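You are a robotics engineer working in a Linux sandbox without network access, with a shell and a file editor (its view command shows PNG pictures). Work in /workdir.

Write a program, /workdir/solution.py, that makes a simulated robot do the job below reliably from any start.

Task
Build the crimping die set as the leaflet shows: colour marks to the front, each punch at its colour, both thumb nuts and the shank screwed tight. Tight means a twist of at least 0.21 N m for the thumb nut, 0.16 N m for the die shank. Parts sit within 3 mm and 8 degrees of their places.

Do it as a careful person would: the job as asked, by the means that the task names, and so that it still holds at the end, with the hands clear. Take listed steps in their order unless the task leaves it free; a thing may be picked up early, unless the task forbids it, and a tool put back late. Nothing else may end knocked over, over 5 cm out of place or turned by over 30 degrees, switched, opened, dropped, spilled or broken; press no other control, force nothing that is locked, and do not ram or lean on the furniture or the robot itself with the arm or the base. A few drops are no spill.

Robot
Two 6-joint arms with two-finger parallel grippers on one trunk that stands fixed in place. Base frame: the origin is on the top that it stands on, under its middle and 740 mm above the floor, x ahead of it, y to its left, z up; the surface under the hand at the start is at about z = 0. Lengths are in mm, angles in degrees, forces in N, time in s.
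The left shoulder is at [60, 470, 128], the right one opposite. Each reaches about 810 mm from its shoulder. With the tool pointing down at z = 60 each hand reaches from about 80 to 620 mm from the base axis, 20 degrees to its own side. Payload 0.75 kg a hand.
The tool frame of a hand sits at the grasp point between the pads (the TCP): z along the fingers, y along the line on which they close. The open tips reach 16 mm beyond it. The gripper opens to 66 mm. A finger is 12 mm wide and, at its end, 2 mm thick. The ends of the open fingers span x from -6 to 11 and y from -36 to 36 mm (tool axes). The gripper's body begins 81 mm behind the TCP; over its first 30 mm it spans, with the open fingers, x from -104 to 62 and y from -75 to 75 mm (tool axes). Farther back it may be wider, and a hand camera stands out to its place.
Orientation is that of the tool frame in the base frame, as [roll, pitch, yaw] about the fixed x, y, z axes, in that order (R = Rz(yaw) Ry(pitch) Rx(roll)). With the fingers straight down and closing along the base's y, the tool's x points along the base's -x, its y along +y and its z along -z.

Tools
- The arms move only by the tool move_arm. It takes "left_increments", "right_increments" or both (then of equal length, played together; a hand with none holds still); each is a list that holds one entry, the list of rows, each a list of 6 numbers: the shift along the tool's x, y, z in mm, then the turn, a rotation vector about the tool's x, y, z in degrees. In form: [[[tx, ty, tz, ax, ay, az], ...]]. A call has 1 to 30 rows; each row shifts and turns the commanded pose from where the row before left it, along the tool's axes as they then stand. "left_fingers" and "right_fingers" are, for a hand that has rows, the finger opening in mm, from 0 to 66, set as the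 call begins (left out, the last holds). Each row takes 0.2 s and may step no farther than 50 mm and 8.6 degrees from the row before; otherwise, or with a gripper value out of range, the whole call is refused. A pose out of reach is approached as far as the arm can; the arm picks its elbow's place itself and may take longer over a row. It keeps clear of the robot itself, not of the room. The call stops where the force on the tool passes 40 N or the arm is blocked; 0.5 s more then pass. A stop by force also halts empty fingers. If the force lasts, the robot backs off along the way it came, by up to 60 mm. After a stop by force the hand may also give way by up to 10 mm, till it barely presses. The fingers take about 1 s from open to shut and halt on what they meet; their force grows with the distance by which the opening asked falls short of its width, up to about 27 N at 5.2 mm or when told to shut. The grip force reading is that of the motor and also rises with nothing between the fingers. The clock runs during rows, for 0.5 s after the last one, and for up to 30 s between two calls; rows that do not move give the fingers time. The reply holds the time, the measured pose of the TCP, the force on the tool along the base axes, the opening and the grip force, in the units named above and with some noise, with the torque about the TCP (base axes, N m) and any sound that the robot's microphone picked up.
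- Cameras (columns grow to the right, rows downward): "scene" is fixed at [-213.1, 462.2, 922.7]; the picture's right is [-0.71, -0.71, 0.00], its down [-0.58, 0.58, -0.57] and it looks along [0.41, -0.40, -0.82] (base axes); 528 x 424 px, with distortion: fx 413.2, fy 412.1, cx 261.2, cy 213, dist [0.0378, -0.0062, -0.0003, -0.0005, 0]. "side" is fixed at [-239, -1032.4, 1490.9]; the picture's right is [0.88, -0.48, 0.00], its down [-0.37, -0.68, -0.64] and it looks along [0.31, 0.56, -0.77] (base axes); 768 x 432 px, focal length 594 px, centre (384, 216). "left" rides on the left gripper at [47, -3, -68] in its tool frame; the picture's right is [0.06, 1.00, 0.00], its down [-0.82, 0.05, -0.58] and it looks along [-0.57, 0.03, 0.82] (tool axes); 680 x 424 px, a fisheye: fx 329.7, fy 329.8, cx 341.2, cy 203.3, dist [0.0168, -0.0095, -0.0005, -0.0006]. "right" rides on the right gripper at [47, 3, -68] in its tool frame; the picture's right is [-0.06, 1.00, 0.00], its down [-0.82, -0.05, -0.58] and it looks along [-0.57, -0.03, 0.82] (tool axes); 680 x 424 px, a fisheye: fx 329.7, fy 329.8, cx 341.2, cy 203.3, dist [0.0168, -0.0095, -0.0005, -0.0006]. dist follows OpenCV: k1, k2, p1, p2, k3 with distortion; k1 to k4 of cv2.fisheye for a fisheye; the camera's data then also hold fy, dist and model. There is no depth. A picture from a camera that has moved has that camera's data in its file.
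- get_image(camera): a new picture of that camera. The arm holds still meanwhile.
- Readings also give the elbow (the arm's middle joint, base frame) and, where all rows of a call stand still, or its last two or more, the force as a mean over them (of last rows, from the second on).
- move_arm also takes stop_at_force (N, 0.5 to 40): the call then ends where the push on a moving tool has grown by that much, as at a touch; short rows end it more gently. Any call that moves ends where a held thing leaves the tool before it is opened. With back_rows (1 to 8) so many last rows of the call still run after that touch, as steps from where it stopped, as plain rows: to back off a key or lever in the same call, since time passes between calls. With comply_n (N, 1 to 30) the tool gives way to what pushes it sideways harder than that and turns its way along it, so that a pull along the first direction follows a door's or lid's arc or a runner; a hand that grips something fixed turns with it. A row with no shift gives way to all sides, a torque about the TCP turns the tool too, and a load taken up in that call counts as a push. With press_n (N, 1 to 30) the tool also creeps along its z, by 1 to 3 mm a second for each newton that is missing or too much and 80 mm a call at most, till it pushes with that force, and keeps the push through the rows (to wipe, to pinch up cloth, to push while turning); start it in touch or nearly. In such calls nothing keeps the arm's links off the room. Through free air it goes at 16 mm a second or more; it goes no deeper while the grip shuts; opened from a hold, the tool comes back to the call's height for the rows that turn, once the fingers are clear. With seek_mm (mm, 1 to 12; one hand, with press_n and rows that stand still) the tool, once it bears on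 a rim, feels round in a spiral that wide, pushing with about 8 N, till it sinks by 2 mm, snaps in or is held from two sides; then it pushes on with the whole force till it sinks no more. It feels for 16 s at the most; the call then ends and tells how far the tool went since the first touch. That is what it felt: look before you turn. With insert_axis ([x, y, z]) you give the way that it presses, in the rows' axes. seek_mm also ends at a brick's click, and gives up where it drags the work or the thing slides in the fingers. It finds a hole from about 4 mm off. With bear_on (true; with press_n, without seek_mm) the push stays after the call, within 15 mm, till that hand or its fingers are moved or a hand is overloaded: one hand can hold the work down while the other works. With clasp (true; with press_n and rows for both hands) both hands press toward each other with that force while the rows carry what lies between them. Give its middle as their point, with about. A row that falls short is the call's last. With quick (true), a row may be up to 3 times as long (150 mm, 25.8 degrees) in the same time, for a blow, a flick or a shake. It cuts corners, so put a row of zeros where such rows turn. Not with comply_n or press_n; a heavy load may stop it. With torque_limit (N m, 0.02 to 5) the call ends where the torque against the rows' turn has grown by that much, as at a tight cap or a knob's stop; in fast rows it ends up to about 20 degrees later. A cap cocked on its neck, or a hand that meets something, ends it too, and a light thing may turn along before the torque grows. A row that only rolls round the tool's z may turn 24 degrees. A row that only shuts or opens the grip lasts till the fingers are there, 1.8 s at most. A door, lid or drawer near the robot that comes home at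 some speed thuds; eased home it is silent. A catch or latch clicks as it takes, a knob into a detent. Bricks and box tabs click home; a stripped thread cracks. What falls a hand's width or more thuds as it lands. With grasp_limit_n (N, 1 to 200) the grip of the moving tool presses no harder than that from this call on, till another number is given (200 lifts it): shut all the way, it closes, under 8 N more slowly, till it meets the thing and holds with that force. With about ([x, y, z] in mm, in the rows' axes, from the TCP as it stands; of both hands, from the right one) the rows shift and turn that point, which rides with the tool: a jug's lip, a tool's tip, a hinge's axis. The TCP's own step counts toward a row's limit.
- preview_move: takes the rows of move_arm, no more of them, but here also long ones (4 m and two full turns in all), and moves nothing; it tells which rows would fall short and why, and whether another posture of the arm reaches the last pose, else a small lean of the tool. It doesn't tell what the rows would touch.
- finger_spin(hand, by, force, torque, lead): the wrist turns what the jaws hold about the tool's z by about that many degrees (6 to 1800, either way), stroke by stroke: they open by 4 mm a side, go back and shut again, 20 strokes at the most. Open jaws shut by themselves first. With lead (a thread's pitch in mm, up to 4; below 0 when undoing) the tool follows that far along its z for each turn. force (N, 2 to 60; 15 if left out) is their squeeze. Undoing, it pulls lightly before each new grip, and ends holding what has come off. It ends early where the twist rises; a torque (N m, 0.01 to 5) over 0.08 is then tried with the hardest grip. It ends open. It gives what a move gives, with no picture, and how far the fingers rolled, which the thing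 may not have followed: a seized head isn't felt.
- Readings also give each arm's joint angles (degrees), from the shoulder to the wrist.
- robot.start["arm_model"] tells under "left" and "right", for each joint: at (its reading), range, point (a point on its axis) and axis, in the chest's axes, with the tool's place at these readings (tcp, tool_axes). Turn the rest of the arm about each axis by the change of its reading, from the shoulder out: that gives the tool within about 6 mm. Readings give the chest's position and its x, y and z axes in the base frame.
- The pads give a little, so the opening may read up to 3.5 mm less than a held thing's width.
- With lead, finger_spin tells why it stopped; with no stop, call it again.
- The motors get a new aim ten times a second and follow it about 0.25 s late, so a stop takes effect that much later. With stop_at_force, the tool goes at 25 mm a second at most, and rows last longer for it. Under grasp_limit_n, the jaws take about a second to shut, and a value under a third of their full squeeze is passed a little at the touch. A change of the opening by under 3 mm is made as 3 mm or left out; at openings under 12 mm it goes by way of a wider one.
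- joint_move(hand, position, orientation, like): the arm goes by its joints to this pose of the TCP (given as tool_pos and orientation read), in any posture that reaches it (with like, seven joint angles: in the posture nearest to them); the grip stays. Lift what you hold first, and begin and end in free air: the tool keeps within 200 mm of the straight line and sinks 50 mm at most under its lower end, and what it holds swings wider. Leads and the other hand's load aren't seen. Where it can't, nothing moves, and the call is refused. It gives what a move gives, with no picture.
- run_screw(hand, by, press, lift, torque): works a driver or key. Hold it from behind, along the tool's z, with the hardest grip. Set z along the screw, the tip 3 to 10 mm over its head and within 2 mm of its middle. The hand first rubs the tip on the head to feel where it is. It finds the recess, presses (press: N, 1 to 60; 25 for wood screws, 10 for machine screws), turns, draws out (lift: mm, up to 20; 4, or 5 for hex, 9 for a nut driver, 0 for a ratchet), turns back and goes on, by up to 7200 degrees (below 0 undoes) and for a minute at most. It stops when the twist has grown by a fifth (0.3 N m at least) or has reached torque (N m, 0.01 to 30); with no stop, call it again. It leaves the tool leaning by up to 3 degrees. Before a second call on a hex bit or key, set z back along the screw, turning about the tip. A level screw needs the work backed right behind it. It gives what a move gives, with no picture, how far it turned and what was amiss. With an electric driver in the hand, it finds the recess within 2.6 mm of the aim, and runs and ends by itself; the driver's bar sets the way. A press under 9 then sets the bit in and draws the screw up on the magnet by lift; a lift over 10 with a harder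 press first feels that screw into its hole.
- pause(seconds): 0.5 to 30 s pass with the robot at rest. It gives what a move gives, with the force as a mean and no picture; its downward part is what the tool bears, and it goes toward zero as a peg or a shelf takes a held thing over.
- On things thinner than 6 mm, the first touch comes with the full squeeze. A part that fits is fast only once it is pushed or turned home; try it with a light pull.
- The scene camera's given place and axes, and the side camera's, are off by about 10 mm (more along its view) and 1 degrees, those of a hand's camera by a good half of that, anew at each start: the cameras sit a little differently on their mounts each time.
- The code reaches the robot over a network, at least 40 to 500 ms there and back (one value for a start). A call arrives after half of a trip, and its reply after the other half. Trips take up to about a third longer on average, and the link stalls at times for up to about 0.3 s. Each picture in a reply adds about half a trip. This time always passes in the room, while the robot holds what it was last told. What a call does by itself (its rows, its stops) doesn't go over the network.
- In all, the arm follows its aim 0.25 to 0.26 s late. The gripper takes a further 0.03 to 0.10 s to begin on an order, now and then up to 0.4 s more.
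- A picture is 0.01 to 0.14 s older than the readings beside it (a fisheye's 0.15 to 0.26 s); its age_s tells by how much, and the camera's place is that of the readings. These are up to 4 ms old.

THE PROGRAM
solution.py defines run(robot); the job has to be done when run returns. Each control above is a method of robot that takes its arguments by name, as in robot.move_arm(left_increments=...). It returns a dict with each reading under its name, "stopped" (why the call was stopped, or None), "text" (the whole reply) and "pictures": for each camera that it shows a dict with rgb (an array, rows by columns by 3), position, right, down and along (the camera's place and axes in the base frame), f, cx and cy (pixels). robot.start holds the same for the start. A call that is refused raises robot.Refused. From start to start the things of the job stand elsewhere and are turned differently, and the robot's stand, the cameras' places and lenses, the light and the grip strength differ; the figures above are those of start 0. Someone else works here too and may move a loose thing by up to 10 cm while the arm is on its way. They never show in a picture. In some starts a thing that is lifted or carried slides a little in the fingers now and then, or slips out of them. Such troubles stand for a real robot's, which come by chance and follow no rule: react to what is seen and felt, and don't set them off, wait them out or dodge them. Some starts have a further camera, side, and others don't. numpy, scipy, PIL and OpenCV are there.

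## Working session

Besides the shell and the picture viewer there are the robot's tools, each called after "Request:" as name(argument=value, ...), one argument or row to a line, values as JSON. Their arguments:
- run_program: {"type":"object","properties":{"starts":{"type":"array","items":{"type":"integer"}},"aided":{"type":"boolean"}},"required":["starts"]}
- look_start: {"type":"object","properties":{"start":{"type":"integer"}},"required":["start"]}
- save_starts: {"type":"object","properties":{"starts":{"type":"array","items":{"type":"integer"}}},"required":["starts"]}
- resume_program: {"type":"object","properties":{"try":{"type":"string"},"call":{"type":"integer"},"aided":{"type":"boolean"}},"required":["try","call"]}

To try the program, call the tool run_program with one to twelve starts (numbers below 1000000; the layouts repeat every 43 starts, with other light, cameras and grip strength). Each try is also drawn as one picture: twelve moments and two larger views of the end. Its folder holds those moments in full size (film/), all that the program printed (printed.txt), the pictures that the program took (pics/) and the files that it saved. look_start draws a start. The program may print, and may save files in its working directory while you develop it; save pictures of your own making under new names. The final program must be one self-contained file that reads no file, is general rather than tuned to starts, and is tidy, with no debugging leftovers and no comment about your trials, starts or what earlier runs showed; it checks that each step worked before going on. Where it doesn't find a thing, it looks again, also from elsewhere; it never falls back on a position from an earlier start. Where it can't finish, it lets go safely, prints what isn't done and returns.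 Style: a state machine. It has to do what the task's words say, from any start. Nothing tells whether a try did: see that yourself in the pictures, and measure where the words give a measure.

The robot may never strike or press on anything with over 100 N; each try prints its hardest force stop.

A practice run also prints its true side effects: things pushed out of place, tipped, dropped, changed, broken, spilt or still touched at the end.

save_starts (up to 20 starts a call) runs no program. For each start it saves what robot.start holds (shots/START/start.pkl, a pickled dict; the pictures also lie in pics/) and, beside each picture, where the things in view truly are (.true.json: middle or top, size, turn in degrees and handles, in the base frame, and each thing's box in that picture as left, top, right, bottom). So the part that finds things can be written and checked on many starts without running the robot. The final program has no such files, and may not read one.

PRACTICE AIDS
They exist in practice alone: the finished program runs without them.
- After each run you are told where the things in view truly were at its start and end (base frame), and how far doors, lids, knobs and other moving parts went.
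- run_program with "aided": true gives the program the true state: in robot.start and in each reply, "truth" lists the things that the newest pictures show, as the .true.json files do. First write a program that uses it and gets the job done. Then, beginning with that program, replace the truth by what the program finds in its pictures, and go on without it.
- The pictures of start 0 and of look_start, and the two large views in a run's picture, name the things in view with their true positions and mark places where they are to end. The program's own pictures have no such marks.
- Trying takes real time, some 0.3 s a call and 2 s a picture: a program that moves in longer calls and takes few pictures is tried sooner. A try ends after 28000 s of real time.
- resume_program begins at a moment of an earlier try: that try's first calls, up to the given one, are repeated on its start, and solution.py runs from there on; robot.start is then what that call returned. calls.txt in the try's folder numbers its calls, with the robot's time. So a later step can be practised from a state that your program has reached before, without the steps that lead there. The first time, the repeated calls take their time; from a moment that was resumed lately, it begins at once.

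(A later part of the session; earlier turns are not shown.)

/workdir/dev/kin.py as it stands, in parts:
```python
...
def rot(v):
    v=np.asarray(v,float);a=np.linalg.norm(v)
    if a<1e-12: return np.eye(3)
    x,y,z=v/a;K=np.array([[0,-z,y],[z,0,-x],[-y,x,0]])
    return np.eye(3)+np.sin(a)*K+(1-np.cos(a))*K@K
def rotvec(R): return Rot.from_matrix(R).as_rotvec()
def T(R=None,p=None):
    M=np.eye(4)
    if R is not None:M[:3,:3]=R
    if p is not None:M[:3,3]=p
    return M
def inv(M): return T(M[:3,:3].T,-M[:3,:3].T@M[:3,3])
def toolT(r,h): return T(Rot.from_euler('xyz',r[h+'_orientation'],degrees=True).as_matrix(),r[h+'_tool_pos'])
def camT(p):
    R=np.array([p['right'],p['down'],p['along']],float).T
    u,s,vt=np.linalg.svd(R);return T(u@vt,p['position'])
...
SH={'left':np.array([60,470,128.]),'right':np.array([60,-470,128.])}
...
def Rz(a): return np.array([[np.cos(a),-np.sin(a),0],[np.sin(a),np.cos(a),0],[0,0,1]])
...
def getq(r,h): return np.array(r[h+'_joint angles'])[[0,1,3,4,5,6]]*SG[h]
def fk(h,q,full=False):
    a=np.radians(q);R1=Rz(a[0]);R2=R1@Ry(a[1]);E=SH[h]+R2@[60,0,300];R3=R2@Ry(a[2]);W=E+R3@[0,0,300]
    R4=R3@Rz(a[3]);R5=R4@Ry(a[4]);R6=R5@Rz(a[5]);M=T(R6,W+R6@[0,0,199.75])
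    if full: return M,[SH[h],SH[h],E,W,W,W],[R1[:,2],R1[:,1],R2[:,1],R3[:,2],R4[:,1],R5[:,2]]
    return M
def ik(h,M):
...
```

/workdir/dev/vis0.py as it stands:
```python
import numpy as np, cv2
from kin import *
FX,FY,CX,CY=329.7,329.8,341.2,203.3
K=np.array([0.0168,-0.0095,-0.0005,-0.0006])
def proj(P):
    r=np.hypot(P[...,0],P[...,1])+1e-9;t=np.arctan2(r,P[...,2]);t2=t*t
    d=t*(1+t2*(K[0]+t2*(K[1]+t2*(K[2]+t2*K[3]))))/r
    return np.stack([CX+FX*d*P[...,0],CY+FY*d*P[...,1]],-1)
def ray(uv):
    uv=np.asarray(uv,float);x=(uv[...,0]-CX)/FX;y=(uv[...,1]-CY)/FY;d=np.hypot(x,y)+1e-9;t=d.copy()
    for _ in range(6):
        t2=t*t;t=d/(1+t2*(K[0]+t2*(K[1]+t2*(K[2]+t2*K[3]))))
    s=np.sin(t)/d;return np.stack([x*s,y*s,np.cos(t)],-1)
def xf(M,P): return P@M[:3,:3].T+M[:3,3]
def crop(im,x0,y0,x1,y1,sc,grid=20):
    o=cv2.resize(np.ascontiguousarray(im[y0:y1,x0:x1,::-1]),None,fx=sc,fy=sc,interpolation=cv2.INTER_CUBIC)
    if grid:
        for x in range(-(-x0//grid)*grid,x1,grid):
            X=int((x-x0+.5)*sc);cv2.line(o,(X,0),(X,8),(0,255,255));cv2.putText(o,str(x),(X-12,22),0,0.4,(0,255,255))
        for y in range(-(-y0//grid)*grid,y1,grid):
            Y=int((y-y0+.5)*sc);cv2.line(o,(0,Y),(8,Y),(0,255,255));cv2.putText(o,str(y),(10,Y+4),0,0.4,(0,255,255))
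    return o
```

View /workdir/tmp/b.png

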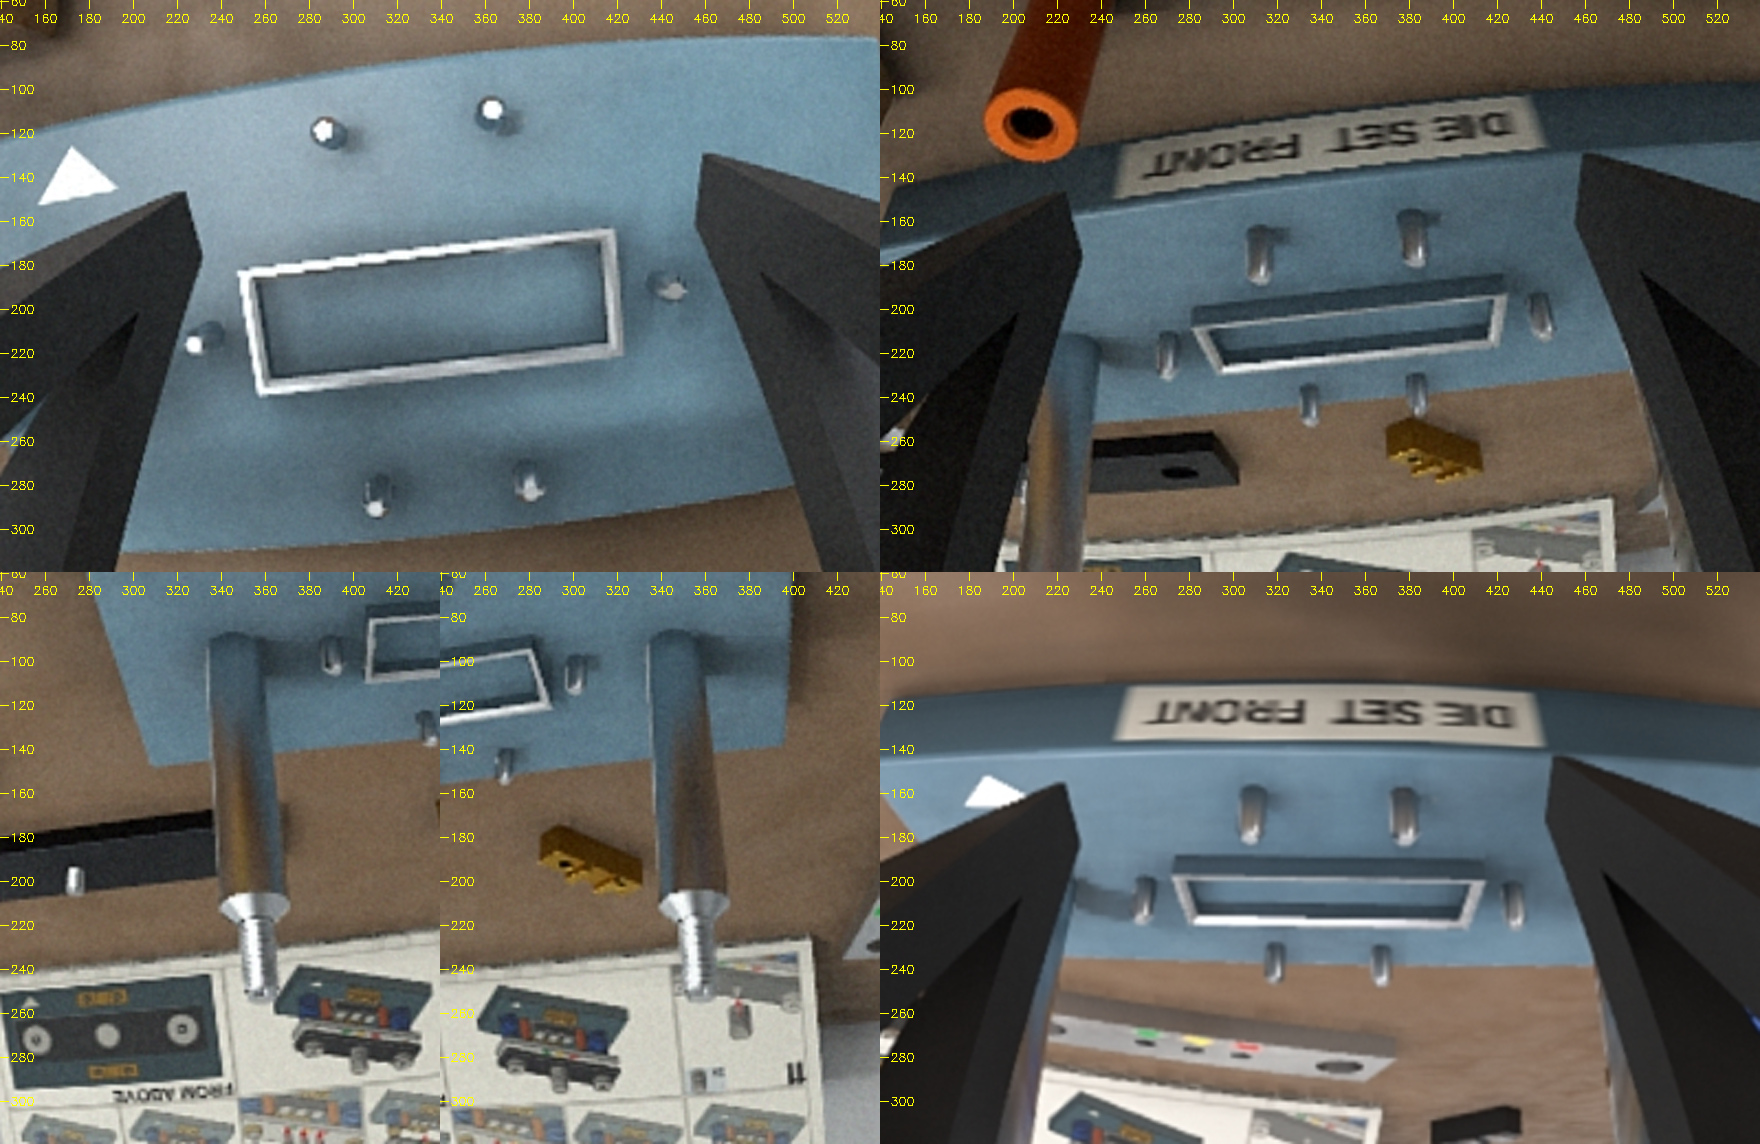

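```bash
cd /workdir; cat >> dev/vis0.py <<'E'

class Shape:
    def __init__(s): s.P=[];s.D=[];s.G=[];s.sil=[];s.boxes=[];s.cyls=[];s.names=[]
    def _g(s,name,n):
        if name not in s.names:s.names.append(name)
        s.G.append(np.full(n,s.names.index(name)))
    def line(s,a,b,n,name=''):
        a,b=np.array(a,float),np.array(b,float);u=(np.arange(n)+1)/(n+1)
        s.P.append(a+u[:,None]*(b-a));s.D.append(np.tile((b-a)/np.linalg.norm(b-a),(n,1)));s._g(name,n)
    def poly(s,pts,ns,name=''):
        for i in range(len(pts)): s.line(pts[i],pts[(i+1)%len(pts)],ns[i%len(ns)],name)
    def rect(s,cx,cy,a,b,z,ns,name=''): s.poly([(cx-a,cy-b,z),(cx+a,cy-b,z),(cx+a,cy+b,z),(cx-a,cy+b,z)],ns,name)
    def circle(s,cx,cy,r,z,n,name=''):
        a=np.arange(n)*2*np.pi/n
        s.P.append(np.c_[cx+r*np.cos(a),cy+r*np.sin(a),np.full(n,z)]);s.D.append(np.c_[-np.sin(a),np.cos(a),0*a]);s._g(name,n)
    def side(s,cx,cy,r,z0,z1,n,name='',r1=None):
        if name not in s.names:s.names.append(name)
        s.sil.append((cx,cy,r,z0,z1,n,s.names.index(name),r if r1 is None else r1))
    def box(s,cx,cy,a,b,z0,z1): s.boxes.append(([cx-a,cy-b,z0],[cx+a,cy+b,z1]))
    def cyl(s,cx,cy,r,z0,z1): s.cyls.append((cx,cy,r,z0,z1))
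    def samples(s,eye):
        P=list(s.P);D=list(s.D);G=list(s.G)
        for cx,cy,r,z0,z1,n,g,r1 in s.sil:
            d=eye[:2]-[cx,cy];L=np.linalg.norm(d);a0=np.arctan2(d[1],d[0]);k=(r1-r)/(z1-z0)
            da=np.arccos(np.clip((r+k*(eye[2]-z0))/L,-1,1));u=(np.arange(n)+1)/(n+1)
            for sg in(1,-1):
                c,sn=np.cos(a0+sg*da),np.sin(a0+sg*da);rr=r+(r1-r)*u
                P.append(np.c_[cx+rr*c,cy+rr*sn,z0+(z1-z0)*u]);t=np.array([k*c,k*sn,1])/np.hypot(k,1);D.append(np.tile(t*sg,(n,1)));G.append(np.full(n,g))
        return np.vstack(P),np.vstack(D),np.concatenate(G)
    def hidden(s,eye,P,eps=0.25):
        d=P-eye;d=np.where(abs(d)<1e-9,1e-9,d);hid=np.zeros(len(P),bool)
        for lo,hi in s.boxes:
            a=(np.array(lo)+eps-eye)/d;b=(np.array(hi)-eps-eye)/d
            t0=np.minimum(a,b).max(1);t1=np.maximum(a,b).min(1);hid|=(t0<t1)&(t0<1)&(t1>0)
        for cx,cy,r,z0,z1 in s.cyls:
            o=eye[:2]-[cx,cy];A=(d[:,:2]**2).sum(1);B=d[:,:2]@o;disc=B*B-A*(o@o-(r-eps)**2);q=np.sqrt(np.maximum(disc,0))
            a=(z0+eps-eye[2])/d[:,2];b=(z1-eps-eye[2])/d[:,2]
            t0=np.maximum((-B-q)/A,np.minimum(a,b));t1=np.minimum((-B+q)/A,np.maximum(a,b));hid|=(disc>0)&(t0<t1)&(t0<1)&(t1>0)
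        return hid
def feat(rgb,s=0.7):
    F=cv2.cvtColor(rgb.astype(np.float32)/255,cv2.COLOR_RGB2Lab)*np.float32([1,1.3,1.3]);return cv2.GaussianBlur(F,(0,0),s)
def samp(F,uv): 
    sh=uv.shape[:-1];m=uv.reshape(sh[0],-1,2).astype(np.float32)
    return cv2.remap(F,m,None,cv2.INTER_LINEAR,borderMode=cv2.BORDER_REPLICATE).reshape(*sh,*F.shape[2:])
def image_edges(M,P,D):
    uv=proj(xf(M,P));t=proj(xf(M,P+0.2*D))-uv;t/=np.linalg.norm(t,axis=1,keepdims=True)+1e-9
    return uv,np.c_[-t[:,1],t[:,0]]
def match(F,uv,n,R,sig):
    s=np.arange(-R,R+.01,.5);t=np.c_[n[:,1],-n[:,0]]
    pts=uv[:,None,None]+s[None,:,None,None]*n[:,None,None]+np.array([-1,0,1.])[None,None,:,None]*t[:,None,None]
    V=samp(F,pts).mean(2);g=np.linalg.norm(V[:,3:]-V[:,:-3],axis=2)/1.5;s=(s[3:]+s[:-3])/2
    pk=(g[:,1:-1]>=g[:,:-2])&(g[:,1:-1]>g[:,2:])
    sc=np.where(pk,np.sqrt(np.minimum(g[:,1:-1],12))*np.exp(-.5*(s[1:-1]/sig)**2),0);k=sc.argmax(1)+1;i=np.arange(len(k))
    a,b,c=g[i,k-1],g[i,k],g[i,k+1];off=s[k]+.5*np.clip(.5*(a-c)/np.minimum(a-2*b+c,-1e-6),-.5,.5)
    return off,np.where(sc.max(1)>0,np.clip((b-1)/3,0,1),0)
def fingermask(rgb):
    g=cv2.GaussianBlur(rgb.max(2),(0,0),1.5);thr=min(75,0.55*np.median(g[20:150,150:530]))
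    n,lab=cv2.connectedComponents((g<thr).astype(np.uint8))
    ids=set(lab[-1])-{0};m=np.isin(lab,list(ids)).astype(np.uint8);m[:110]=0
    yy,xx=np.mgrid[:424,:680];m[np.hypot(xx-CX,yy-CY)>335]=1
    return cv2.dilate(m,np.ones((9,9),np.uint8))
def usable(mask,uv):
    ok=(uv[:,0]>4)&(uv[:,0]<675)&(uv[:,1]>4)&(uv[:,1]<419)
    i=np.clip(uv,0,[679,423]).round().astype(int);return ok&(mask[i[:,1],i[:,0]]==0)
def delta(x,c):
    R=rot(x[3:]);return T(R,c-R@c+x[:3])
def coarse(F,uv,n,R=36,st=2):
    B=cv2.GaussianBlur(F,(0,0),1.8);gx=cv2.Sobel(B,-1,1,0)/8;gy=cv2.Sobel(B,-1,0,1)/8
    o=np.arange(-R,R+1,st);sh=np.stack(np.meshgrid(o,o),-1).reshape(-1,2);pts=uv[:,None]+sh[None]
    X=samp(gx,pts);Y=samp(gy,pts);a=np.linalg.norm(X*n[:,0,None,None]+Y*n[:,1,None,None],axis=2);b=np.linalg.norm(X*n[:,1,None,None]-Y*n[:,0,None,None],axis=2)
    sc=np.clip(a-b,0,2.5).mean(0);return sh[sc.argmax()],sc.max()
def refine(F,mask,S,M,sched=(6,4,3,2,1.5,1.2,1.2),prior=(30,30,30,.2,.2,.2)):
    tot=np.zeros(6);W=np.diag(1/np.array(prior)**2)
    for sig in sched:
        eye=inv(M)[:3,3];P,D,G=S.samples(eye);uv,n=image_edges(M,P,D);ok=usable(mask,uv)&~S.hidden(eye,P)
        P,D,G,uv,n=P[ok],D[ok],G[ok],uv[ok],n[ok]
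        if len(P)<8:return M,0,0,0
        off,w=match(F,uv,n,2*sig+1.5,sig);c=np.zeros(3)
        J=np.stack([((proj(xf(M@delta(np.eye(6)[k]*1e-4,c),P))-uv)*n).sum(1)/1e-4 for k in range(6)],1);x=np.zeros(6)
        for _ in range(4):
            ww=w/(1+((off-J@x)/(sig*.4))**2)**2*2
            x=np.linalg.solve(J.T@(J*ww[:,None])+W,J.T@(ww*off)-W@tot)
        M=M@delta(x,c);tot+=x
    r=off-J@x;good=(abs(r)<.8)&(w>.2)
    return M,good.mean(),np.sqrt((r[good]**2).mean()),len(P)
def locate(F,mask,S,M,**k):
    eye=inv(M)[:3,3];P,D,G=S.samples(eye);uv,n=image_edges(M,P,D);ok=usable(mask,uv)&~S.hidden(eye,P)
    if ok.sum()<8:return M,0,0,0
    sh,sc=coarse(F,uv[ok],n[ok]);c=uv[ok].mean(0);a,b=ray(c),ray(c+sh)
    return refine(F,mask,S,T(rot(np.cross(a,b)))@M,**k)
def overlay(rgb,S,M,box,sc):
    o=crop(rgb,*box,sc,0);eye=inv(M)[:3,3];P,D,G=S.samples(eye);uv=proj(xf(M,P[~S.hidden(eye,P)]))
    for u,v in (uv-box[:2]+.5)*sc: cv2.circle(o,(int(u),int(v)),1,(0,0,255),-1)
    return o
def fitdims(build,dims,free,views,iters=6,sig=1.5,posepri=(30,30,30,.2,.2,.2)):
    # views: list of dict(F,mask,M)
    for it in range(iters):
        S=build(dims);Ss=[build({**dims,k:dims[k]+1e-3}) for k in free];H=np.eye(len(free))*0.05;g=np.zeros(len(free));res={}
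        for v in views:
            v['M']=M=refine(v['F'],v['mask'],S,v['M'],sched=(2,1.2),prior=posepri)[0]
            eye=inv(M)[:3,3];P,D,G=S.samples(eye);uv,n=image_edges(M,P,D);ok=usable(v['mask'],uv)&~S.hidden(eye,P)
            uv,n=uv[ok],n[ok];sg=sig*(2 if it<iters//2 else 1);off,w=match(v['F'],uv,n,2*sg+1.5,sg);w=w/(1+(off/(sg*.7))**2)**2*2
            J=np.stack([((proj(xf(M@delta(np.eye(6)[k]*1e-4,np.zeros(3)),P[ok]))-uv)*n).sum(1)/1e-4 for k in range(6)],1)
            B=np.stack([((proj(xf(M,S2.samples(eye)[0][ok]))-uv)*n).sum(1)/1e-3 for S2 in Ss],1)
            A=np.linalg.inv(J.T@(J*w[:,None])+np.diag(1/np.array(posepri)**2));C=B.T@(J*w[:,None])
            H+=B.T@(B*w[:,None])-C@A@C.T;g+=B.T@(w*off)-C@A@(J.T@(w*off))
            for k,nm in enumerate(S.names):
                m=G[ok]==k;res.setdefault(nm,[]).extend(np.where(w[m]>0.1,off[m],9))
        x=np.linalg.solve(H,g);dims={**dims,**{k:dims[k]+x[i] for i,k in enumerate(free)}}
    sd=np.sqrt(np.diag(np.linalg.inv(H)))
    print(' '.join(f'{k}={dims[k]:.2f}({sd[i]:.2f})' for i,k in enumerate(free)))
    print(' '.join(f'{k}:{(abs(np.array(r))<.7).mean():.2f}' for k,r in res.items() if len(r)))
    return dims
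E
cat > tmp/shoe.py <<'E'
import sys,pickle; sys.path.insert(0,'dev')
from vis0 import *
D0=dict(a=110,b=52,H=20,fa=38.5,fb=13.5,ia=36,ib=11,fh=25,px=75,pr=8,pz=100,cz=105,sr=4,top=125,sx=47,gx=15,gy=37,nr=3,nh=31,t0x=70,t0y=-44,t1x=61,t1y=-28,t2x=79,t2y=-28,la=40,lz0=3,lz1=17)
def shoe(d):
    d=type('D',(),d);S=Shape()
    S.rect(0,0,d.a,d.b,d.H,(40,20),'top');S.rect(0,0,d.a,d.b,0,(30,14),'bot');S.box(0,0,d.a,d.b,0,d.H)
    for x in(-1,1):
        for y in(-1,1):S.line((x*d.a,y*d.b,0),(x*d.a,y*d.b,d.H),3,'corner')
    S.rect(0,0,d.fa,d.fb,d.fh,(14,5),'fo');S.rect(0,0,d.ia,d.ib,d.fh,(14,4),'fi')
    for x in(-1,1):
        S.side(x*d.px,0,d.pr,d.H+5,d.pz,14,'pil');S.cyl(x*d.px,0,d.pr,d.H,d.pz);S.circle(x*d.px,0,d.pr,d.pz,16,'sh')
        S.side(x*d.px,0,d.pr,d.pz,d.cz,2,'cone',d.sr);S.cyl(x*d.px,0,d.sr+1.5,d.pz,d.cz-2)
        S.side(x*d.px,0,d.sr,d.cz,d.top-1,6,'stud');S.cyl(x*d.px,0,d.sr,d.pz,d.top);S.circle(x*d.px,0,d.sr-.6,d.top,8,'tip')
        for cx,cy in((x*d.sx,0),(x*d.gx,d.gy),(x*d.gx,-d.gy)):
            S.side(cx,cy,d.nr,d.H+1,d.nh-2,3,'pin');S.cyl(cx,cy,d.nr,d.H,d.nh-2);S.circle(cx,cy,d.nr-1,d.nh,6,'pintop')
    S.poly([(d.t0x,d.t0y,d.H),(d.t2x,d.t2y,d.H),(d.t1x,d.t1y,d.H)],(5,),'tri')
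    S.poly([(-d.la,-d.b,d.lz0),(d.la,-d.b,d.lz0),(d.la,-d.b,d.lz1),(-d.la,-d.b,d.lz1)],(12,3),'label')
    return S
def load(run):
    L=pickle.load(open(f'runs/{run}/log.pkl','rb'))
    s=[t for e in L for t in e['truth'] if t['name']=='die shoe'][0];W=T(Rz(np.radians(s['yaw'])),[*s['centre'][:2],0])
    return L,W
if __name__=='__main__':
    L,W=load('007_start13');S=shoe(D0);ims=[]
    for e in L[:9]:
        rgb=e['pic']['rgb'];M,q,r,n=locate(feat(rgb),fingermask(rgb),S,inv(camT(e['pic']))@W);print(q,r,n)
        ims.append(overlay(rgb,S,M,(100,0,580,340),1.2))
    cv2.imwrite('tmp/b.png',np.vstack([np.hstack(ims[i*3:i*3+3]) for i in range(3)]))
E
python3 tmp/shoe.py
```

```text
0.2743362831858407 0.4039963273462205 339
0.5921052631578947 0.302316376148893 228
0.3261455525606469 0.40599176037103724 371
0.5 0.358550118325778 392
0.5822784810126582 0.3676209385178178 395
0.6511111111111111 0.40223595710167787 450
0.697841726618705 0.3299064541781157 417
0.6896551724137931 0.3492160984911234 377
0.6828752642706131 0.3920140109266998 473
```

View /workdir/tmp/b.png

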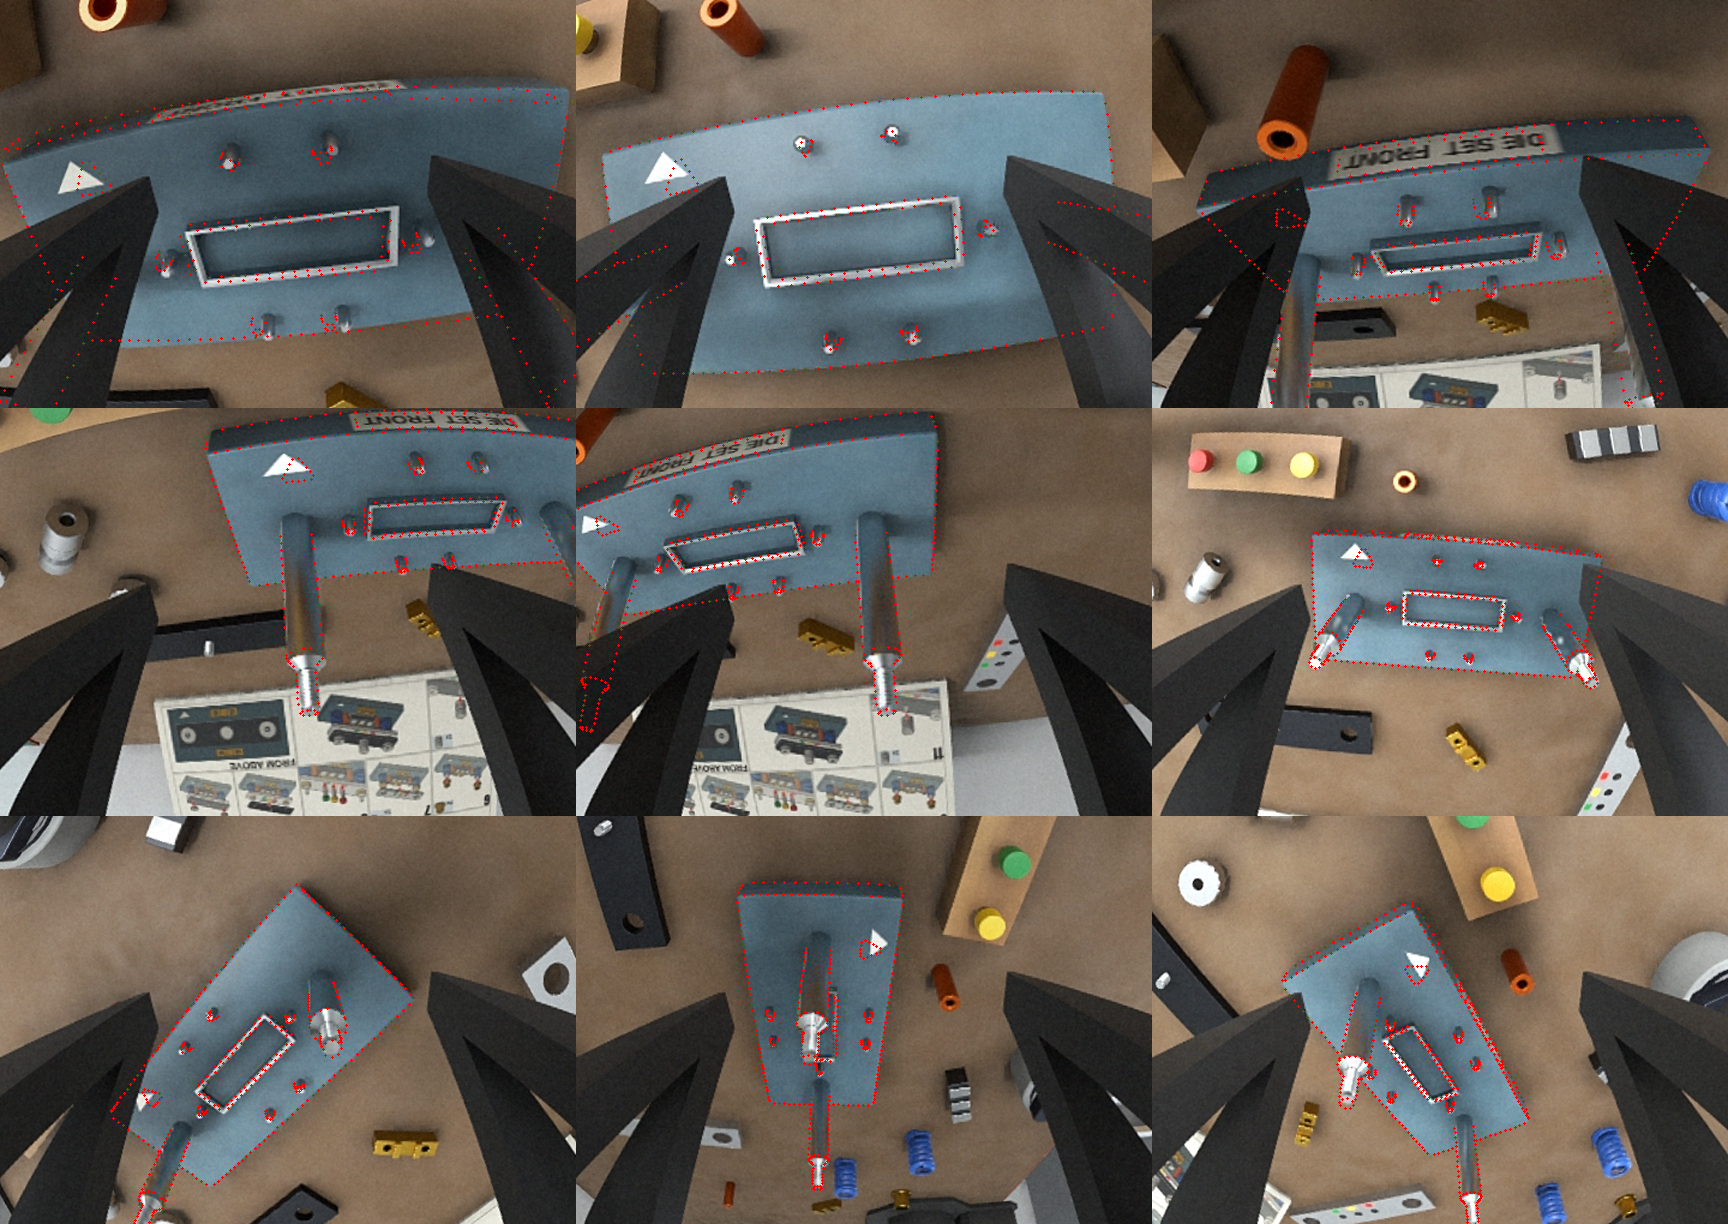

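```bash
cd /workdir; cat > tmp/shoe2.py <<'E'
import sys; sys.path.insert(0,'tmp')
from shoe import *
D={**D0,'t0x':75,'t0y':-47,'t1x':66,'t1y':-31,'t2x':84,'t2y':-31,'la':43,'lz0':2,'lz1':18}
S=shoe(D);views=[]
for run in('007_start13','007_start16','007_start17'):
    L,W=load(run)
    for i,e in enumerate(L):
        rgb=e['pic']['rgb'];F=feat(rgb);m=fingermask(rgb);M,q,r,n=locate(F,m,S,inv(camT(e['pic']))@W)
        if q>.55: views.append(dict(F=F,mask=m,M=M,run=run,i=i,W=W,e=e))
    print(run,len(L),len(views))
D=fitdims(shoe,D,[k for k in D if k not in('a',)],views[::2])
S=shoe(D);out=[]
for v in views:
    M,q,r,n=refine(v['F'],v['mask'],S,v['M'],sched=(2,1.2,1.2));e=v['e']
    out.append(dict(run=v['run'],i=v['i'],h=e['h'],C=v['W']@inv(M),C0=camT(e['pic']),q=getq(e['r'],e['h']),tool=toolT(e['r'],e['h']),Q=q,rms=r,n=n,cmd=e['cmd']))
pickle.dump(out,open('tmp/cal.pkl','wb'));print(np.mean([o['Q'] for o in out]),np.mean([o['rms'] for o in out]))
E
time python3 tmp/shoe2.py
cat > tmp/cal.py <<'E'
import sys,pickle; sys.path.insert(0,'dev')
from kin import *
from scipy.optimize import least_squares
np.set_printoptions(precision=2,suppress=True,linewidth=200)
O=pickle.load(open('tmp/cal.pkl','rb'))
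for run in sorted({o['run'] for o in O}):
  for h in('left','right'):
    V=[o for o in O if o['run']==run and o['h']==h and o['Q']>.7]
    E=np.array([np.r_[o['C'][:3,3]-o['C0'][:3,3],np.degrees(rotvec(o['C'][:3,:3]@o['C0'][:3,:3].T))] for o in V])
    E2=np.array([np.r_[o['tool'][:3,:3].T@e[:3],o['tool'][:3,:3].T@e[3:]] for o,e in zip(V,E)])
    print(run,h,len(V),'base mean',E.mean(0),'sd',E.std(0),'\n      tool mean',E2.mean(0),'sd',E2.std(0))
E
python3 tmp/cal.py
```

```text
007_start13 53 46
007_start16 50 78
007_start17 54 117
b=51.87(0.01) H=20.47(0.09) fa=38.58(0.03) fb=13.45(0.02) ia=35.54(0.04) ib=10.60(0.02) fh=26.50(0.10) px=76.28(0.03) pr=7.75(0.01) pz=101.90(0.11) cz=107.51(0.21) sr=3.90(0.01) top=124.38(0.12) sx=48.16(0.03) gx=16.05(0.02) gy=38.15(0.02) nr=2.85(0.01) nh=32.74(0.10) t0x=76.36(0.10) t0y=-46.41(0.11) t1x=64.66(0.17) t1y=-34.16(0.10) t2x=88.04(0.18) t2y=-34.18(0.10) la=44.73(0.12) lz0=0.67(0.19) lz1=17.79(0.17)
top:0.95 bot:0.72 corner:0.69 fo:0.93 fi:0.79 pil:0.62 sh:0.81 cone:0.68 stud:0.78 tip:0.70 pin:0.72 pintop:0.87 tri:0.89 label:0.79
0.8481418161579073 0.3259006879782446
007_start13 left 23 base mean [-2.38 -0.37  4.09 -0.5  -0.68  0.56] sd [2.65 1.75 1.45 0.44 0.3  0.13] 
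      tool mean [ 2.36 -1.1  -3.97 -0.09 -0.35 -0.6 ] sd [1.82 2.58 1.51 0.46 0.77 0.15]
007_start13 right 23 base mean [-0.3  -1.53 -3.44  1.43  1.91 -3.04] sd [2.96 2.57 2.03 0.6  0.3  0.32] 
      tool mean [-2.09  2.27  3.29 -0.68 -0.64  3.  ] sd [1.57 2.39 2.28 1.31 1.92 0.47]
007_start16 left 10 base mean [-3.32  1.56 -4.04  0.59 -3.99 -2.39] sd [8.9  2.84 3.88 0.88 0.21 0.65] 
      tool mean [ 7.68  0.44  4.3  -2.25 -0.38  2.3 ] sd [4.1  4.44 4.24 1.14 3.29 0.79]
007_start16 right 22 base mean [-1.03 -2.54 -1.05  0.01  0.43 -1.26] sd [3.   3.5  1.02 0.11 0.14 0.09] 
      tool mean [ 4.46  2.05  1.44 -0.28  0.12  1.24] sd [1.5  1.41 0.71 0.29 0.28 0.14]
007_start17 left 16 base mean [ -9.01  -7.13 -10.15  -3.05  -1.11   2.28] sd [3.82 3.79 2.36 0.41 0.58 0.69] 
      tool mean [-8.4  -5.25  8.54 -0.2  -0.77 -2.39] sd [7.11 6.27 2.92 2.49 2.05 0.08]
007_start17 right 23 base mean [ 3.51 -3.54  0.63 -0.95  1.27  3.75] sd [1.51 1.14 1.47 1.13 0.72 0.5 ] 
      tool mean [ 3.07 -1.96 -0.21 -0.48  0.04 -4.05] sd [2.44 2.9  1.82 0.93 1.04 0.26]
real	0m24.087s
user	0m23.051s
sys	0m2.262s
```

```bash
cd /workdir; cat > tmp/cal2.py <<'E'
import sys,pickle; sys.path.insert(0,'dev')
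from kin import *
from scipy.optimize import least_squares
np.set_printoptions(precision=2,suppress=True,linewidth=220)
O=pickle.load(open('tmp/cal.pkl','rb'))
def grav(h,q):
    M,P,A=fk(h,q,True);E,W=P[2],P[3]
    ms=[(0.8,SH[h]+.7*(E-SH[h]),1),(0.7,E+.55*(W-E),2),(0.2,W,3),(0.6,W+100*M[:3,2]-25*M[:3,0],5)]
    return np.array([sum(A[j]@np.cross(c-P[j],[0,0,-9.81*m])/1000 for m,c,k in ms if k>=j) for j in range(6)])
def model(x,o,use):
    h=o['h'];q=o['q'];dq=x[:6]*use[0]+use[3]*x[18:24]*o['g']+use[4]*x[24:30]*o['s']+use[5]*x[30:36]*(q-o['qm'])/57
    X=inv(fk(h,q))@o['C0']
    Mt=fk(h,q+dq)
    if use[6]: Mt[:3,3]=fk(h,q)[:3,3]
    return T(rot(np.radians(x[15:18])*use[2]),SH[h]+x[12:15]*use[7])@T(None,-SH[h])@Mt@X@T(rot(np.radians(x[9:12])),x[6:9])
for run in sorted({o['run'] for o in O}):
  for h in('left','right'):
    V=[o for o in O if o['run']==run and o['h']==h and o['Q']>.75]
    if len(V)<15: continue
    qm=np.mean([o['q'] for o in V],0)
    for o in V:o['g']=grav(h,o['q']);o['s']=np.clip((ik(h,o['cmd'])-o['q'])/.2,-1,1);o['qm']=qm
    print(run,h,len(V))
    for nm,use in(('off',(1,1,0,0,0,0,0,0)),('off+tr',(1,1,0,0,0,0,0,1)),('off+tr+grav',(1,1,0,1,0,0,0,1)),('off+tr+back',(1,1,0,0,1,0,0,1)),('off+tr+lin',(1,1,0,0,0,1,0,1)),('all',(1,1,1,1,1,1,0,1))):
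        def res(x):
            r=[]
            for o in V:
                C=model(x,o,use);r.append(np.r_[C[:3,3]-o['C'][:3,3],4*np.degrees(rotvec(C[:3,:3]@o['C'][:3,:3].T))])
            return np.r_[np.ravel(r),x*0.03]
        s=least_squares(res,np.zeros(36),loss='soft_l1',max_nfev=12);r=s.fun[:-36].reshape(-1,6);x=s.x
        print('  %-12s'%nm,np.sqrt((r**2).mean(0))/[1,1,1,4,4,4],'dq',x[:6],'he',x[6:12],'tr',x[12:15],*(x[18+6*k:24+6*k] for k in range(3) if use[3+k] and nm!='all'))
E
time python3 tmp/cal2.py
```

```text
007_start13 left 23
  off          [0.44 0.51 0.57 0.1  0.1  0.08] dq [-0.6   0.01  0.37  0.88 -1.02  1.28] he [-2.45 -0.83 -6.89 -0.48  0.86 -2.32] tr [0. 0. 0.]
  off+tr       [0.33 0.38 0.52 0.07 0.07 0.07] dq [-0.07  0.3   0.01  0.86 -0.99 -3.94] he [ 3.45 -0.47 -7.21 -0.44 -2.39  2.4 ] tr [-4.84 -0.09  0.04]
  off+tr+grav  [0.33 0.37 0.51 0.07 0.07 0.07] dq [-0.05  0.2  -0.54  0.84 -0.98 -2.16] he [ 1.87 -0.42 -7.58 -0.43 -1.36  0.97] tr [-4.93 -0.11 -0.3 ] [ 0.    0.01  0.15 -0.32 -0.36  6.28]
  off+tr+back  [0.34 0.37 0.49 0.07 0.06 0.07] dq [-0.08  0.31 -0.    0.77 -1.   -3.04] he [ 2.61 -0.54 -7.21 -0.43 -1.88  1.67] tr [-4.76 -0.06  0.08] [-0.    0.    0.02 -0.1   0.02 -0.01]
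  off+tr+lin   [0.34 0.38 0.48 0.07 0.06 0.07] dq [-0.06  0.45 -0.09  0.87 -1.04 -3.87] he [ 3.38 -0.43 -7.29 -0.45 -2.36  2.35] tr [-5.11  0.47  0.69] [-0.11  0.12  0.17  0.03  0.13 -0.03]
  all          [0.32 0.36 0.33 0.06 0.05 0.05] dq [-0.03  1.18  0.23  0.48 -1.05 -0.27] he [ 0.09 -0.62 -7.16 -0.45 -0.27 -0.65] tr [-3.64  0.79  0.77]
007_start13 right 23
  off          [0.93 0.58 0.63 0.1  0.12 0.1 ] dq [-0.9  -0.58  0.91  2.44 -0.65 -9.88] he [ 9.22  1.53  3.98 -0.26 -6.98  9.78] tr [0. 0. 0.]
  off+tr       [0.44 0.42 0.34 0.08 0.12 0.07] dq [-0.73 -0.14  0.11  2.45 -0.32  1.06] he [ 1.12  1.41  2.68 -0.25 -0.75  0.99] tr [ 0.22 -2.95 -1.93]
  off+tr+grav  [0.44 0.42 0.34 0.08 0.09 0.07] dq [-0.74 -0.09  0.1   2.46 -0.33  0.8 ] he [ 1.31  1.68  2.02 -0.2  -0.9   1.2 ] tr [ 0.13 -3.07 -2.5 ] [-0.   -0.   -0.   -0.57 -0.55  1.85]
  off+tr+back  [0.45 0.41 0.32 0.08 0.11 0.07] dq [-0.73 -0.13  0.13  2.53 -0.35  0.6 ] he [ 1.48  1.41  2.7  -0.25 -1.01  1.37] tr [ 0.2  -2.94 -1.81] [ 0.    0.01 -0.01 -0.08 -0.03  0.03]
  off+tr+lin   [0.43 0.43 0.32 0.08 0.1  0.07] dq [-0.74 -0.09 -0.01  2.45 -0.24  1.7 ] he [ 0.61  1.43  2.99 -0.27 -0.38  0.47] tr [ 0.1  -3.22 -1.91] [0.12 0.12 0.16 0.25 0.23 0.02]
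  all          [0.87 0.97 0.51 0.16 0.16 0.11] dq [-0.41  0.01  0.14  1.72 -1.    1.32] he [ 0.5   0.91  0.89 -0.21 -0.56  0.72] tr [-0.29 -0.21 -0.36]
007_start16 right 21
  off          [0.68 0.51 0.49 0.12 0.1  0.06] dq [-0.3  -0.19  0.5   0.39 -0.17  6.25] he [-3.91 -3.68 -2.29  0.07  3.17 -4.28] tr [0. 0. 0.]
  off+tr       [0.61 0.46 0.48 0.1  0.1  0.06] dq [-0.56 -0.08  0.31  0.39 -0.11  7.26] he [-5.42 -3.47 -2.3   0.07  3.88 -5.33] tr [-2.03  0.01 -0.33]
  off+tr+grav  [0.61 0.48 0.47 0.1  0.1  0.05] dq [-0.56  0.01  0.45  0.39 -0.12  7.32] he [-5.48 -3.4  -2.56  0.08  3.92 -5.39] tr [-2.05 -0.09 -0.44] [-0.   -0.01 -0.04 -0.14 -0.28 -7.82]
  off+tr+back  [0.59 0.46 0.47 0.1  0.1  0.05] dq [-0.55 -0.09  0.29  0.38 -0.07  8.06] he [-6.08 -3.43 -2.24  0.06  4.33 -5.97] tr [-1.97  0.05 -0.5 ] [ 0.01 -0.01 -0.01  0.01  0.01 -0.03]
  off+tr+lin   [0.53 0.47 0.48 0.1  0.09 0.07] dq [-0.57 -0.17  0.29  0.39  0.01  8.47] he [-6.47 -3.46 -1.66  0.06  4.59 -6.33] tr [-1.98  0.42 -0.49] [0.24 0.13 0.09 0.11 0.02 0.03]
  all          [0.5  0.46 0.37 0.1  0.09 0.06] dq [-0.29  0.98 -0.1   0.58  0.03  3.51] he [-1.98 -4.2  -0.74  0.05  1.77 -2.29] tr [-1.27  0.23  0.62]
007_start17 left 16
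  off          [0.97 1.5  1.21 0.15 0.14 0.09] dq [ -1.19  -1.35   1.37   0.01  -3.33 -10.49] he [ 2.35 -0.46 13.9   0.13 -4.35  5.43] tr [0. 0. 0.]
  off+tr       [0.73 0.43 0.46 0.08 0.14 0.06] dq [-0.11 -0.04 -0.03 -0.09 -3.27 -5.11] he [ 0.22  1.32  9.5   0.09 -1.64  2.02] tr [-10.33   1.98  -1.64]
  off+tr+grav  [4.55 4.41 1.24 0.62 0.4  0.23] dq [-1.01  0.13  0.1  -0.09 -4.1  -2.07] he [-0.77  0.13  1.03 -0.36  0.74 -1.22] tr [-0.68  0.4  -0.94] [ 0.   -0.02  0.36  0.02 -0.13 -0.  ]
  off+tr+back  [0.72 0.44 0.44 0.07 0.14 0.06] dq [-0.12  0.    0.01 -0.04 -3.35 -4.56] he [-0.18  1.2   9.8   0.07 -1.33  1.57] tr [-10.37   2.26  -0.76] [-0.    0.   -0.    0.05  0.03 -0.05]
  off+tr+lin   [0.74 0.95 0.48 0.14 0.14 0.13] dq [-0.85 -0.22  0.53 -0.02 -3.65 -2.73] he [-2.38  2.85  6.01  0.03 -0.   -0.69] tr [-4.51  3.48 -3.92] [-0.34 -0.01 -0.02  0.31  0.26 -0.01]
  all          [2.38 3.26 2.05 0.34 0.23 0.22] dq [-0.37 -0.13  0.31 -0.36 -5.48 -2.29] he [-1.39  0.67  1.68  0.19  0.32 -1.16] tr [-0.91  0.87 -1.4 ]
007_start17 right 22
  off          [0.42 0.72 0.69 0.09 0.1  0.09] dq [-0.69  0.26 -0.24  0.91  1.1  -8.64] he [ 5.36 -0.71 -2.16 -0.05 -2.3   3.17] tr [0. 0. 0.]
  off+tr       [0.35 0.57 0.51 0.09 0.09 0.09] dq [-0.55 -0.11  0.07  0.91  1.21  3.54] he [-4.71 -0.73 -2.64 -0.06  4.64 -6.67] tr [ 2.31  1.33 -1.67]
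  off+tr+grav  [0.36 0.57 0.51 0.09 0.09 0.09] dq [-0.54 -0.1   0.78  0.91  1.19 -0.49] he [-1.22 -0.95 -2.62 -0.07  2.32 -3.37] tr [ 2.25  1.39 -1.6 ] [ 0.   -0.01 -0.2   0.11  0.3   2.88]
  off+tr+back  [0.37 0.57 0.51 0.09 0.09 0.09] dq [-0.55 -0.11  0.08  0.46  1.17 -2.04] he [ 0.07 -0.95 -2.58 -0.05  1.42 -2.11] tr [ 2.11  1.29 -1.35] [ 0.01  0.01  0.01  0.46  0.02 -0.  ]
  off+tr+lin   [0.35 0.55 0.48 0.09 0.09 0.08] dq [-0.52 -0.32  0.22  0.92  1.26  0.04] he [-1.66 -0.93 -2.67 -0.04  2.61 -3.8 ] tr [ 2.8   2.02 -2.4 ] [ 0.15 -0.07 -0.17 -0.04 -0.26  0.02]
  all          [0.36 0.56 0.48 0.09 0.08 0.09] dq [-0.28  0.53  0.3   0.45  1.08 -2.18] he [ 0.12 -1.25 -1.79 -0.05  1.36 -2.01] tr [ 2.05  1.69 -0.41]
real	0m31.473s
user	0m31.653s
sys	0m0.020s
```

```bash
cd /workdir; cat > tmp/cal3.py <<'E'
import sys,pickle; sys.path.insert(0,'dev')
from kin import *
from scipy.optimize import least_squares
np.set_printoptions(precision=2,suppress=True,linewidth=220)
O=pickle.load(open('tmp/cal.pkl','rb'))
for run in sorted({o['run'] for o in O}):
  for h in('left','right'):
    V=[o for o in O if o['run']==run and o['h']==h and o['Q']>.75]
    if len(V)<15: continue
    Xs=np.array([inv(o['tool'])@o['C0'] for o in V]);X0=T(Rot.from_matrix(Xs[:,:3,:3]).mean().as_matrix(),Xs[:,:3,3].mean(0))
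    d1=np.array([o['tool'][:3,3]-fk(h,o['q'])[:3,3] for o in V]);d2=np.array([(o['C0']@inv(X0))[:3,3]-fk(h,o['q'])[:3,3] for o in V]);d3=d2-d1
    print(run,h,X0[:3,3],Xs[:,:3,3].std(0),np.degrees(rotvec(X0[:3,:3])),'tool-fk',d1.mean(0),d1.std(0),'cam-fk',d2.mean(0),d2.std(0),'cam-tool',d3.mean(0),d3.std(0))
    for nm in('cam','tool','fk'):
        Q=[ik(h,o['C0']@inv(X0)) if nm=='cam' else ik(h,o['tool']) if nm=='tool' else o['q'] for o in V]
        def res(x):
            r=[]
            for o,q in zip(V,Q):
                C=T(None,x[12:15])@fk(h,q+x[:6])@X0@T(rot(np.radians(x[9:12])),x[6:9]);M=inv(C)@o['C']
                c=np.array([0,0,220.]);r.append(np.r_[M[:3,:3]@c+M[:3,3]-c,3*np.degrees(rotvec(M[:3,:3]))])
            return np.r_[np.ravel(r),x*[.03,.03,.03,.03,.03,1,.03,.03,.03,.03,.03,.03,.03,.03,.03]]
        s=least_squares(res,np.zeros(15),max_nfev=12);r=s.fun[:-15].reshape(-1,6);x=s.x
        print('   ',nm,np.sqrt((r**2).mean(0))/[1,1,1,3,3,3],x[:6])
E
python3 tmp/cal3.py; python3 - <<'E'
import sys,pickle; sys.path.insert(0,'/workdir/dev')
from vis0 import *
L=pickle.load(open('/workdir/runs/006_start15/log.pkl','rb'))
g=lambda im:(255*(im/255.)**.55).astype(np.uint8)
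cv2.imwrite('/workdir/tmp/b.png',np.vstack([crop(g(L[i]['pic']['rgb']),0,120,680,424,2.2) for i in(14,17)]))
E
```

```text
007_start13 left [ 46.7   -2.86 -68.31] [0.32 0.4  0.21] [-28.1  -26.45  83.63] tool-fk [-0.14  0.34  0.15] [0.29 0.23 0.36] cam-fk [-0.36  0.01  0.13] [0.36 0.21 0.31] cam-tool [-0.23 -0.34 -0.02] [0.26 0.26 0.19]
    cam [0.21 0.3  0.45 0.08 0.07 0.07] [-0.05  0.33 -0.04  0.82 -0.97 -0.  ]
    tool [0.2  0.31 0.53 0.09 0.07 0.07] [-0.03  0.3  -0.04  0.82 -0.99 -0.  ]
    fk [0.23 0.48 0.52 0.08 0.08 0.09] [-0.08  0.15  0.1   0.8  -0.94 -0.  ]
007_start13 right [ 46.88   3.08 -69.  ] [0.67 0.55 0.18] [-26.86 -28.5   90.21] tool-fk [-0.18 -0.32  0.14] [0.29 0.17 0.26] cam-fk [-0.62  0.28  0.13] [0.31 0.3  0.3 ] cam-tool [-0.44  0.6  -0.  ] [0.3  0.27 0.14]
    cam [0.18 0.2  0.33 0.11 0.1  0.07] [-0.74 -0.15  0.16  2.46 -0.37  0.  ]
    tool [0.21 0.2  0.32 0.11 0.11 0.07] [-0.77 -0.14  0.17  2.44 -0.37  0.  ]
    fk [0.3  0.27 0.35 0.12 0.1  0.09] [-0.78 -0.25  0.2   2.45 -0.28  0.  ]
007_start16 right [ 46.83   2.99 -68.96] [0.62 0.64 0.21] [-26.89 -28.48  90.19] tool-fk [-0.17 -0.41  0.07] [0.26 0.2  0.21] cam-fk [-0.15  0.44  0.12] [0.24 0.24 0.22] cam-tool [0.02 0.85 0.05] [0.31 0.27 0.11]
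    cam [0.29 0.25 0.37 0.09 0.12 0.05] [-0.53 -0.16  0.35  0.42 -0.07  0.  ]
    tool [0.26 0.28 0.4  0.08 0.12 0.05] [-0.58 -0.19  0.39  0.48 -0.11  0.  ]
    fk [0.26 0.41 0.37 0.09 0.13 0.06] [-0.52 -0.23  0.47  0.5  -0.15  0.  ]
007_start17 left [ 47.08  -2.67 -68.22] [0.39 0.39 0.2 ] [-28.04 -26.45  83.56] tool-fk [-0.13  0.36  0.3 ] [0.25 0.18 0.35] cam-fk [0.14 0.79 0.28] [0.3  0.29 0.34] cam-tool [ 0.27  0.44 -0.02] [0.15 0.2  0.13]
    cam [0.26 0.31 0.45 0.13 0.09 0.07] [-0.17 -0.11  0.04 -0.11 -3.27 -0.  ]
    tool [0.22 0.29 0.37 0.13 0.09 0.07] [-0.14 -0.03  0.04 -0.14 -3.29 -0.  ]
    fk [0.27 0.46 0.42 0.12 0.11 0.07] [-0.24 -0.08 -0.03 -0.14 -3.18 -0.01]
007_start17 right [ 47.63   2.75 -68.97] [0.62 0.74 0.19] [-26.94 -28.53  90.16] tool-fk [-0.24 -0.34  0.18] [0.24 0.23 0.33] cam-fk [ 0.06 -1.02  0.22] [0.48 0.36 0.32] cam-tool [ 0.3  -0.68  0.04] [0.39 0.24 0.18]
    cam [0.2  0.19 0.47 0.09 0.11 0.06] [-0.58 -0.16  0.11  0.92  1.2  -0.01]
    tool [0.23 0.25 0.48 0.08 0.1  0.07] [-0.57 -0.22  0.17  0.98  1.17 -0.01]
    fk [0.31 0.33 0.49 0.09 0.12 0.07] [-0.54 -0.22  0.21  0.99  1.13 -0.01]
```

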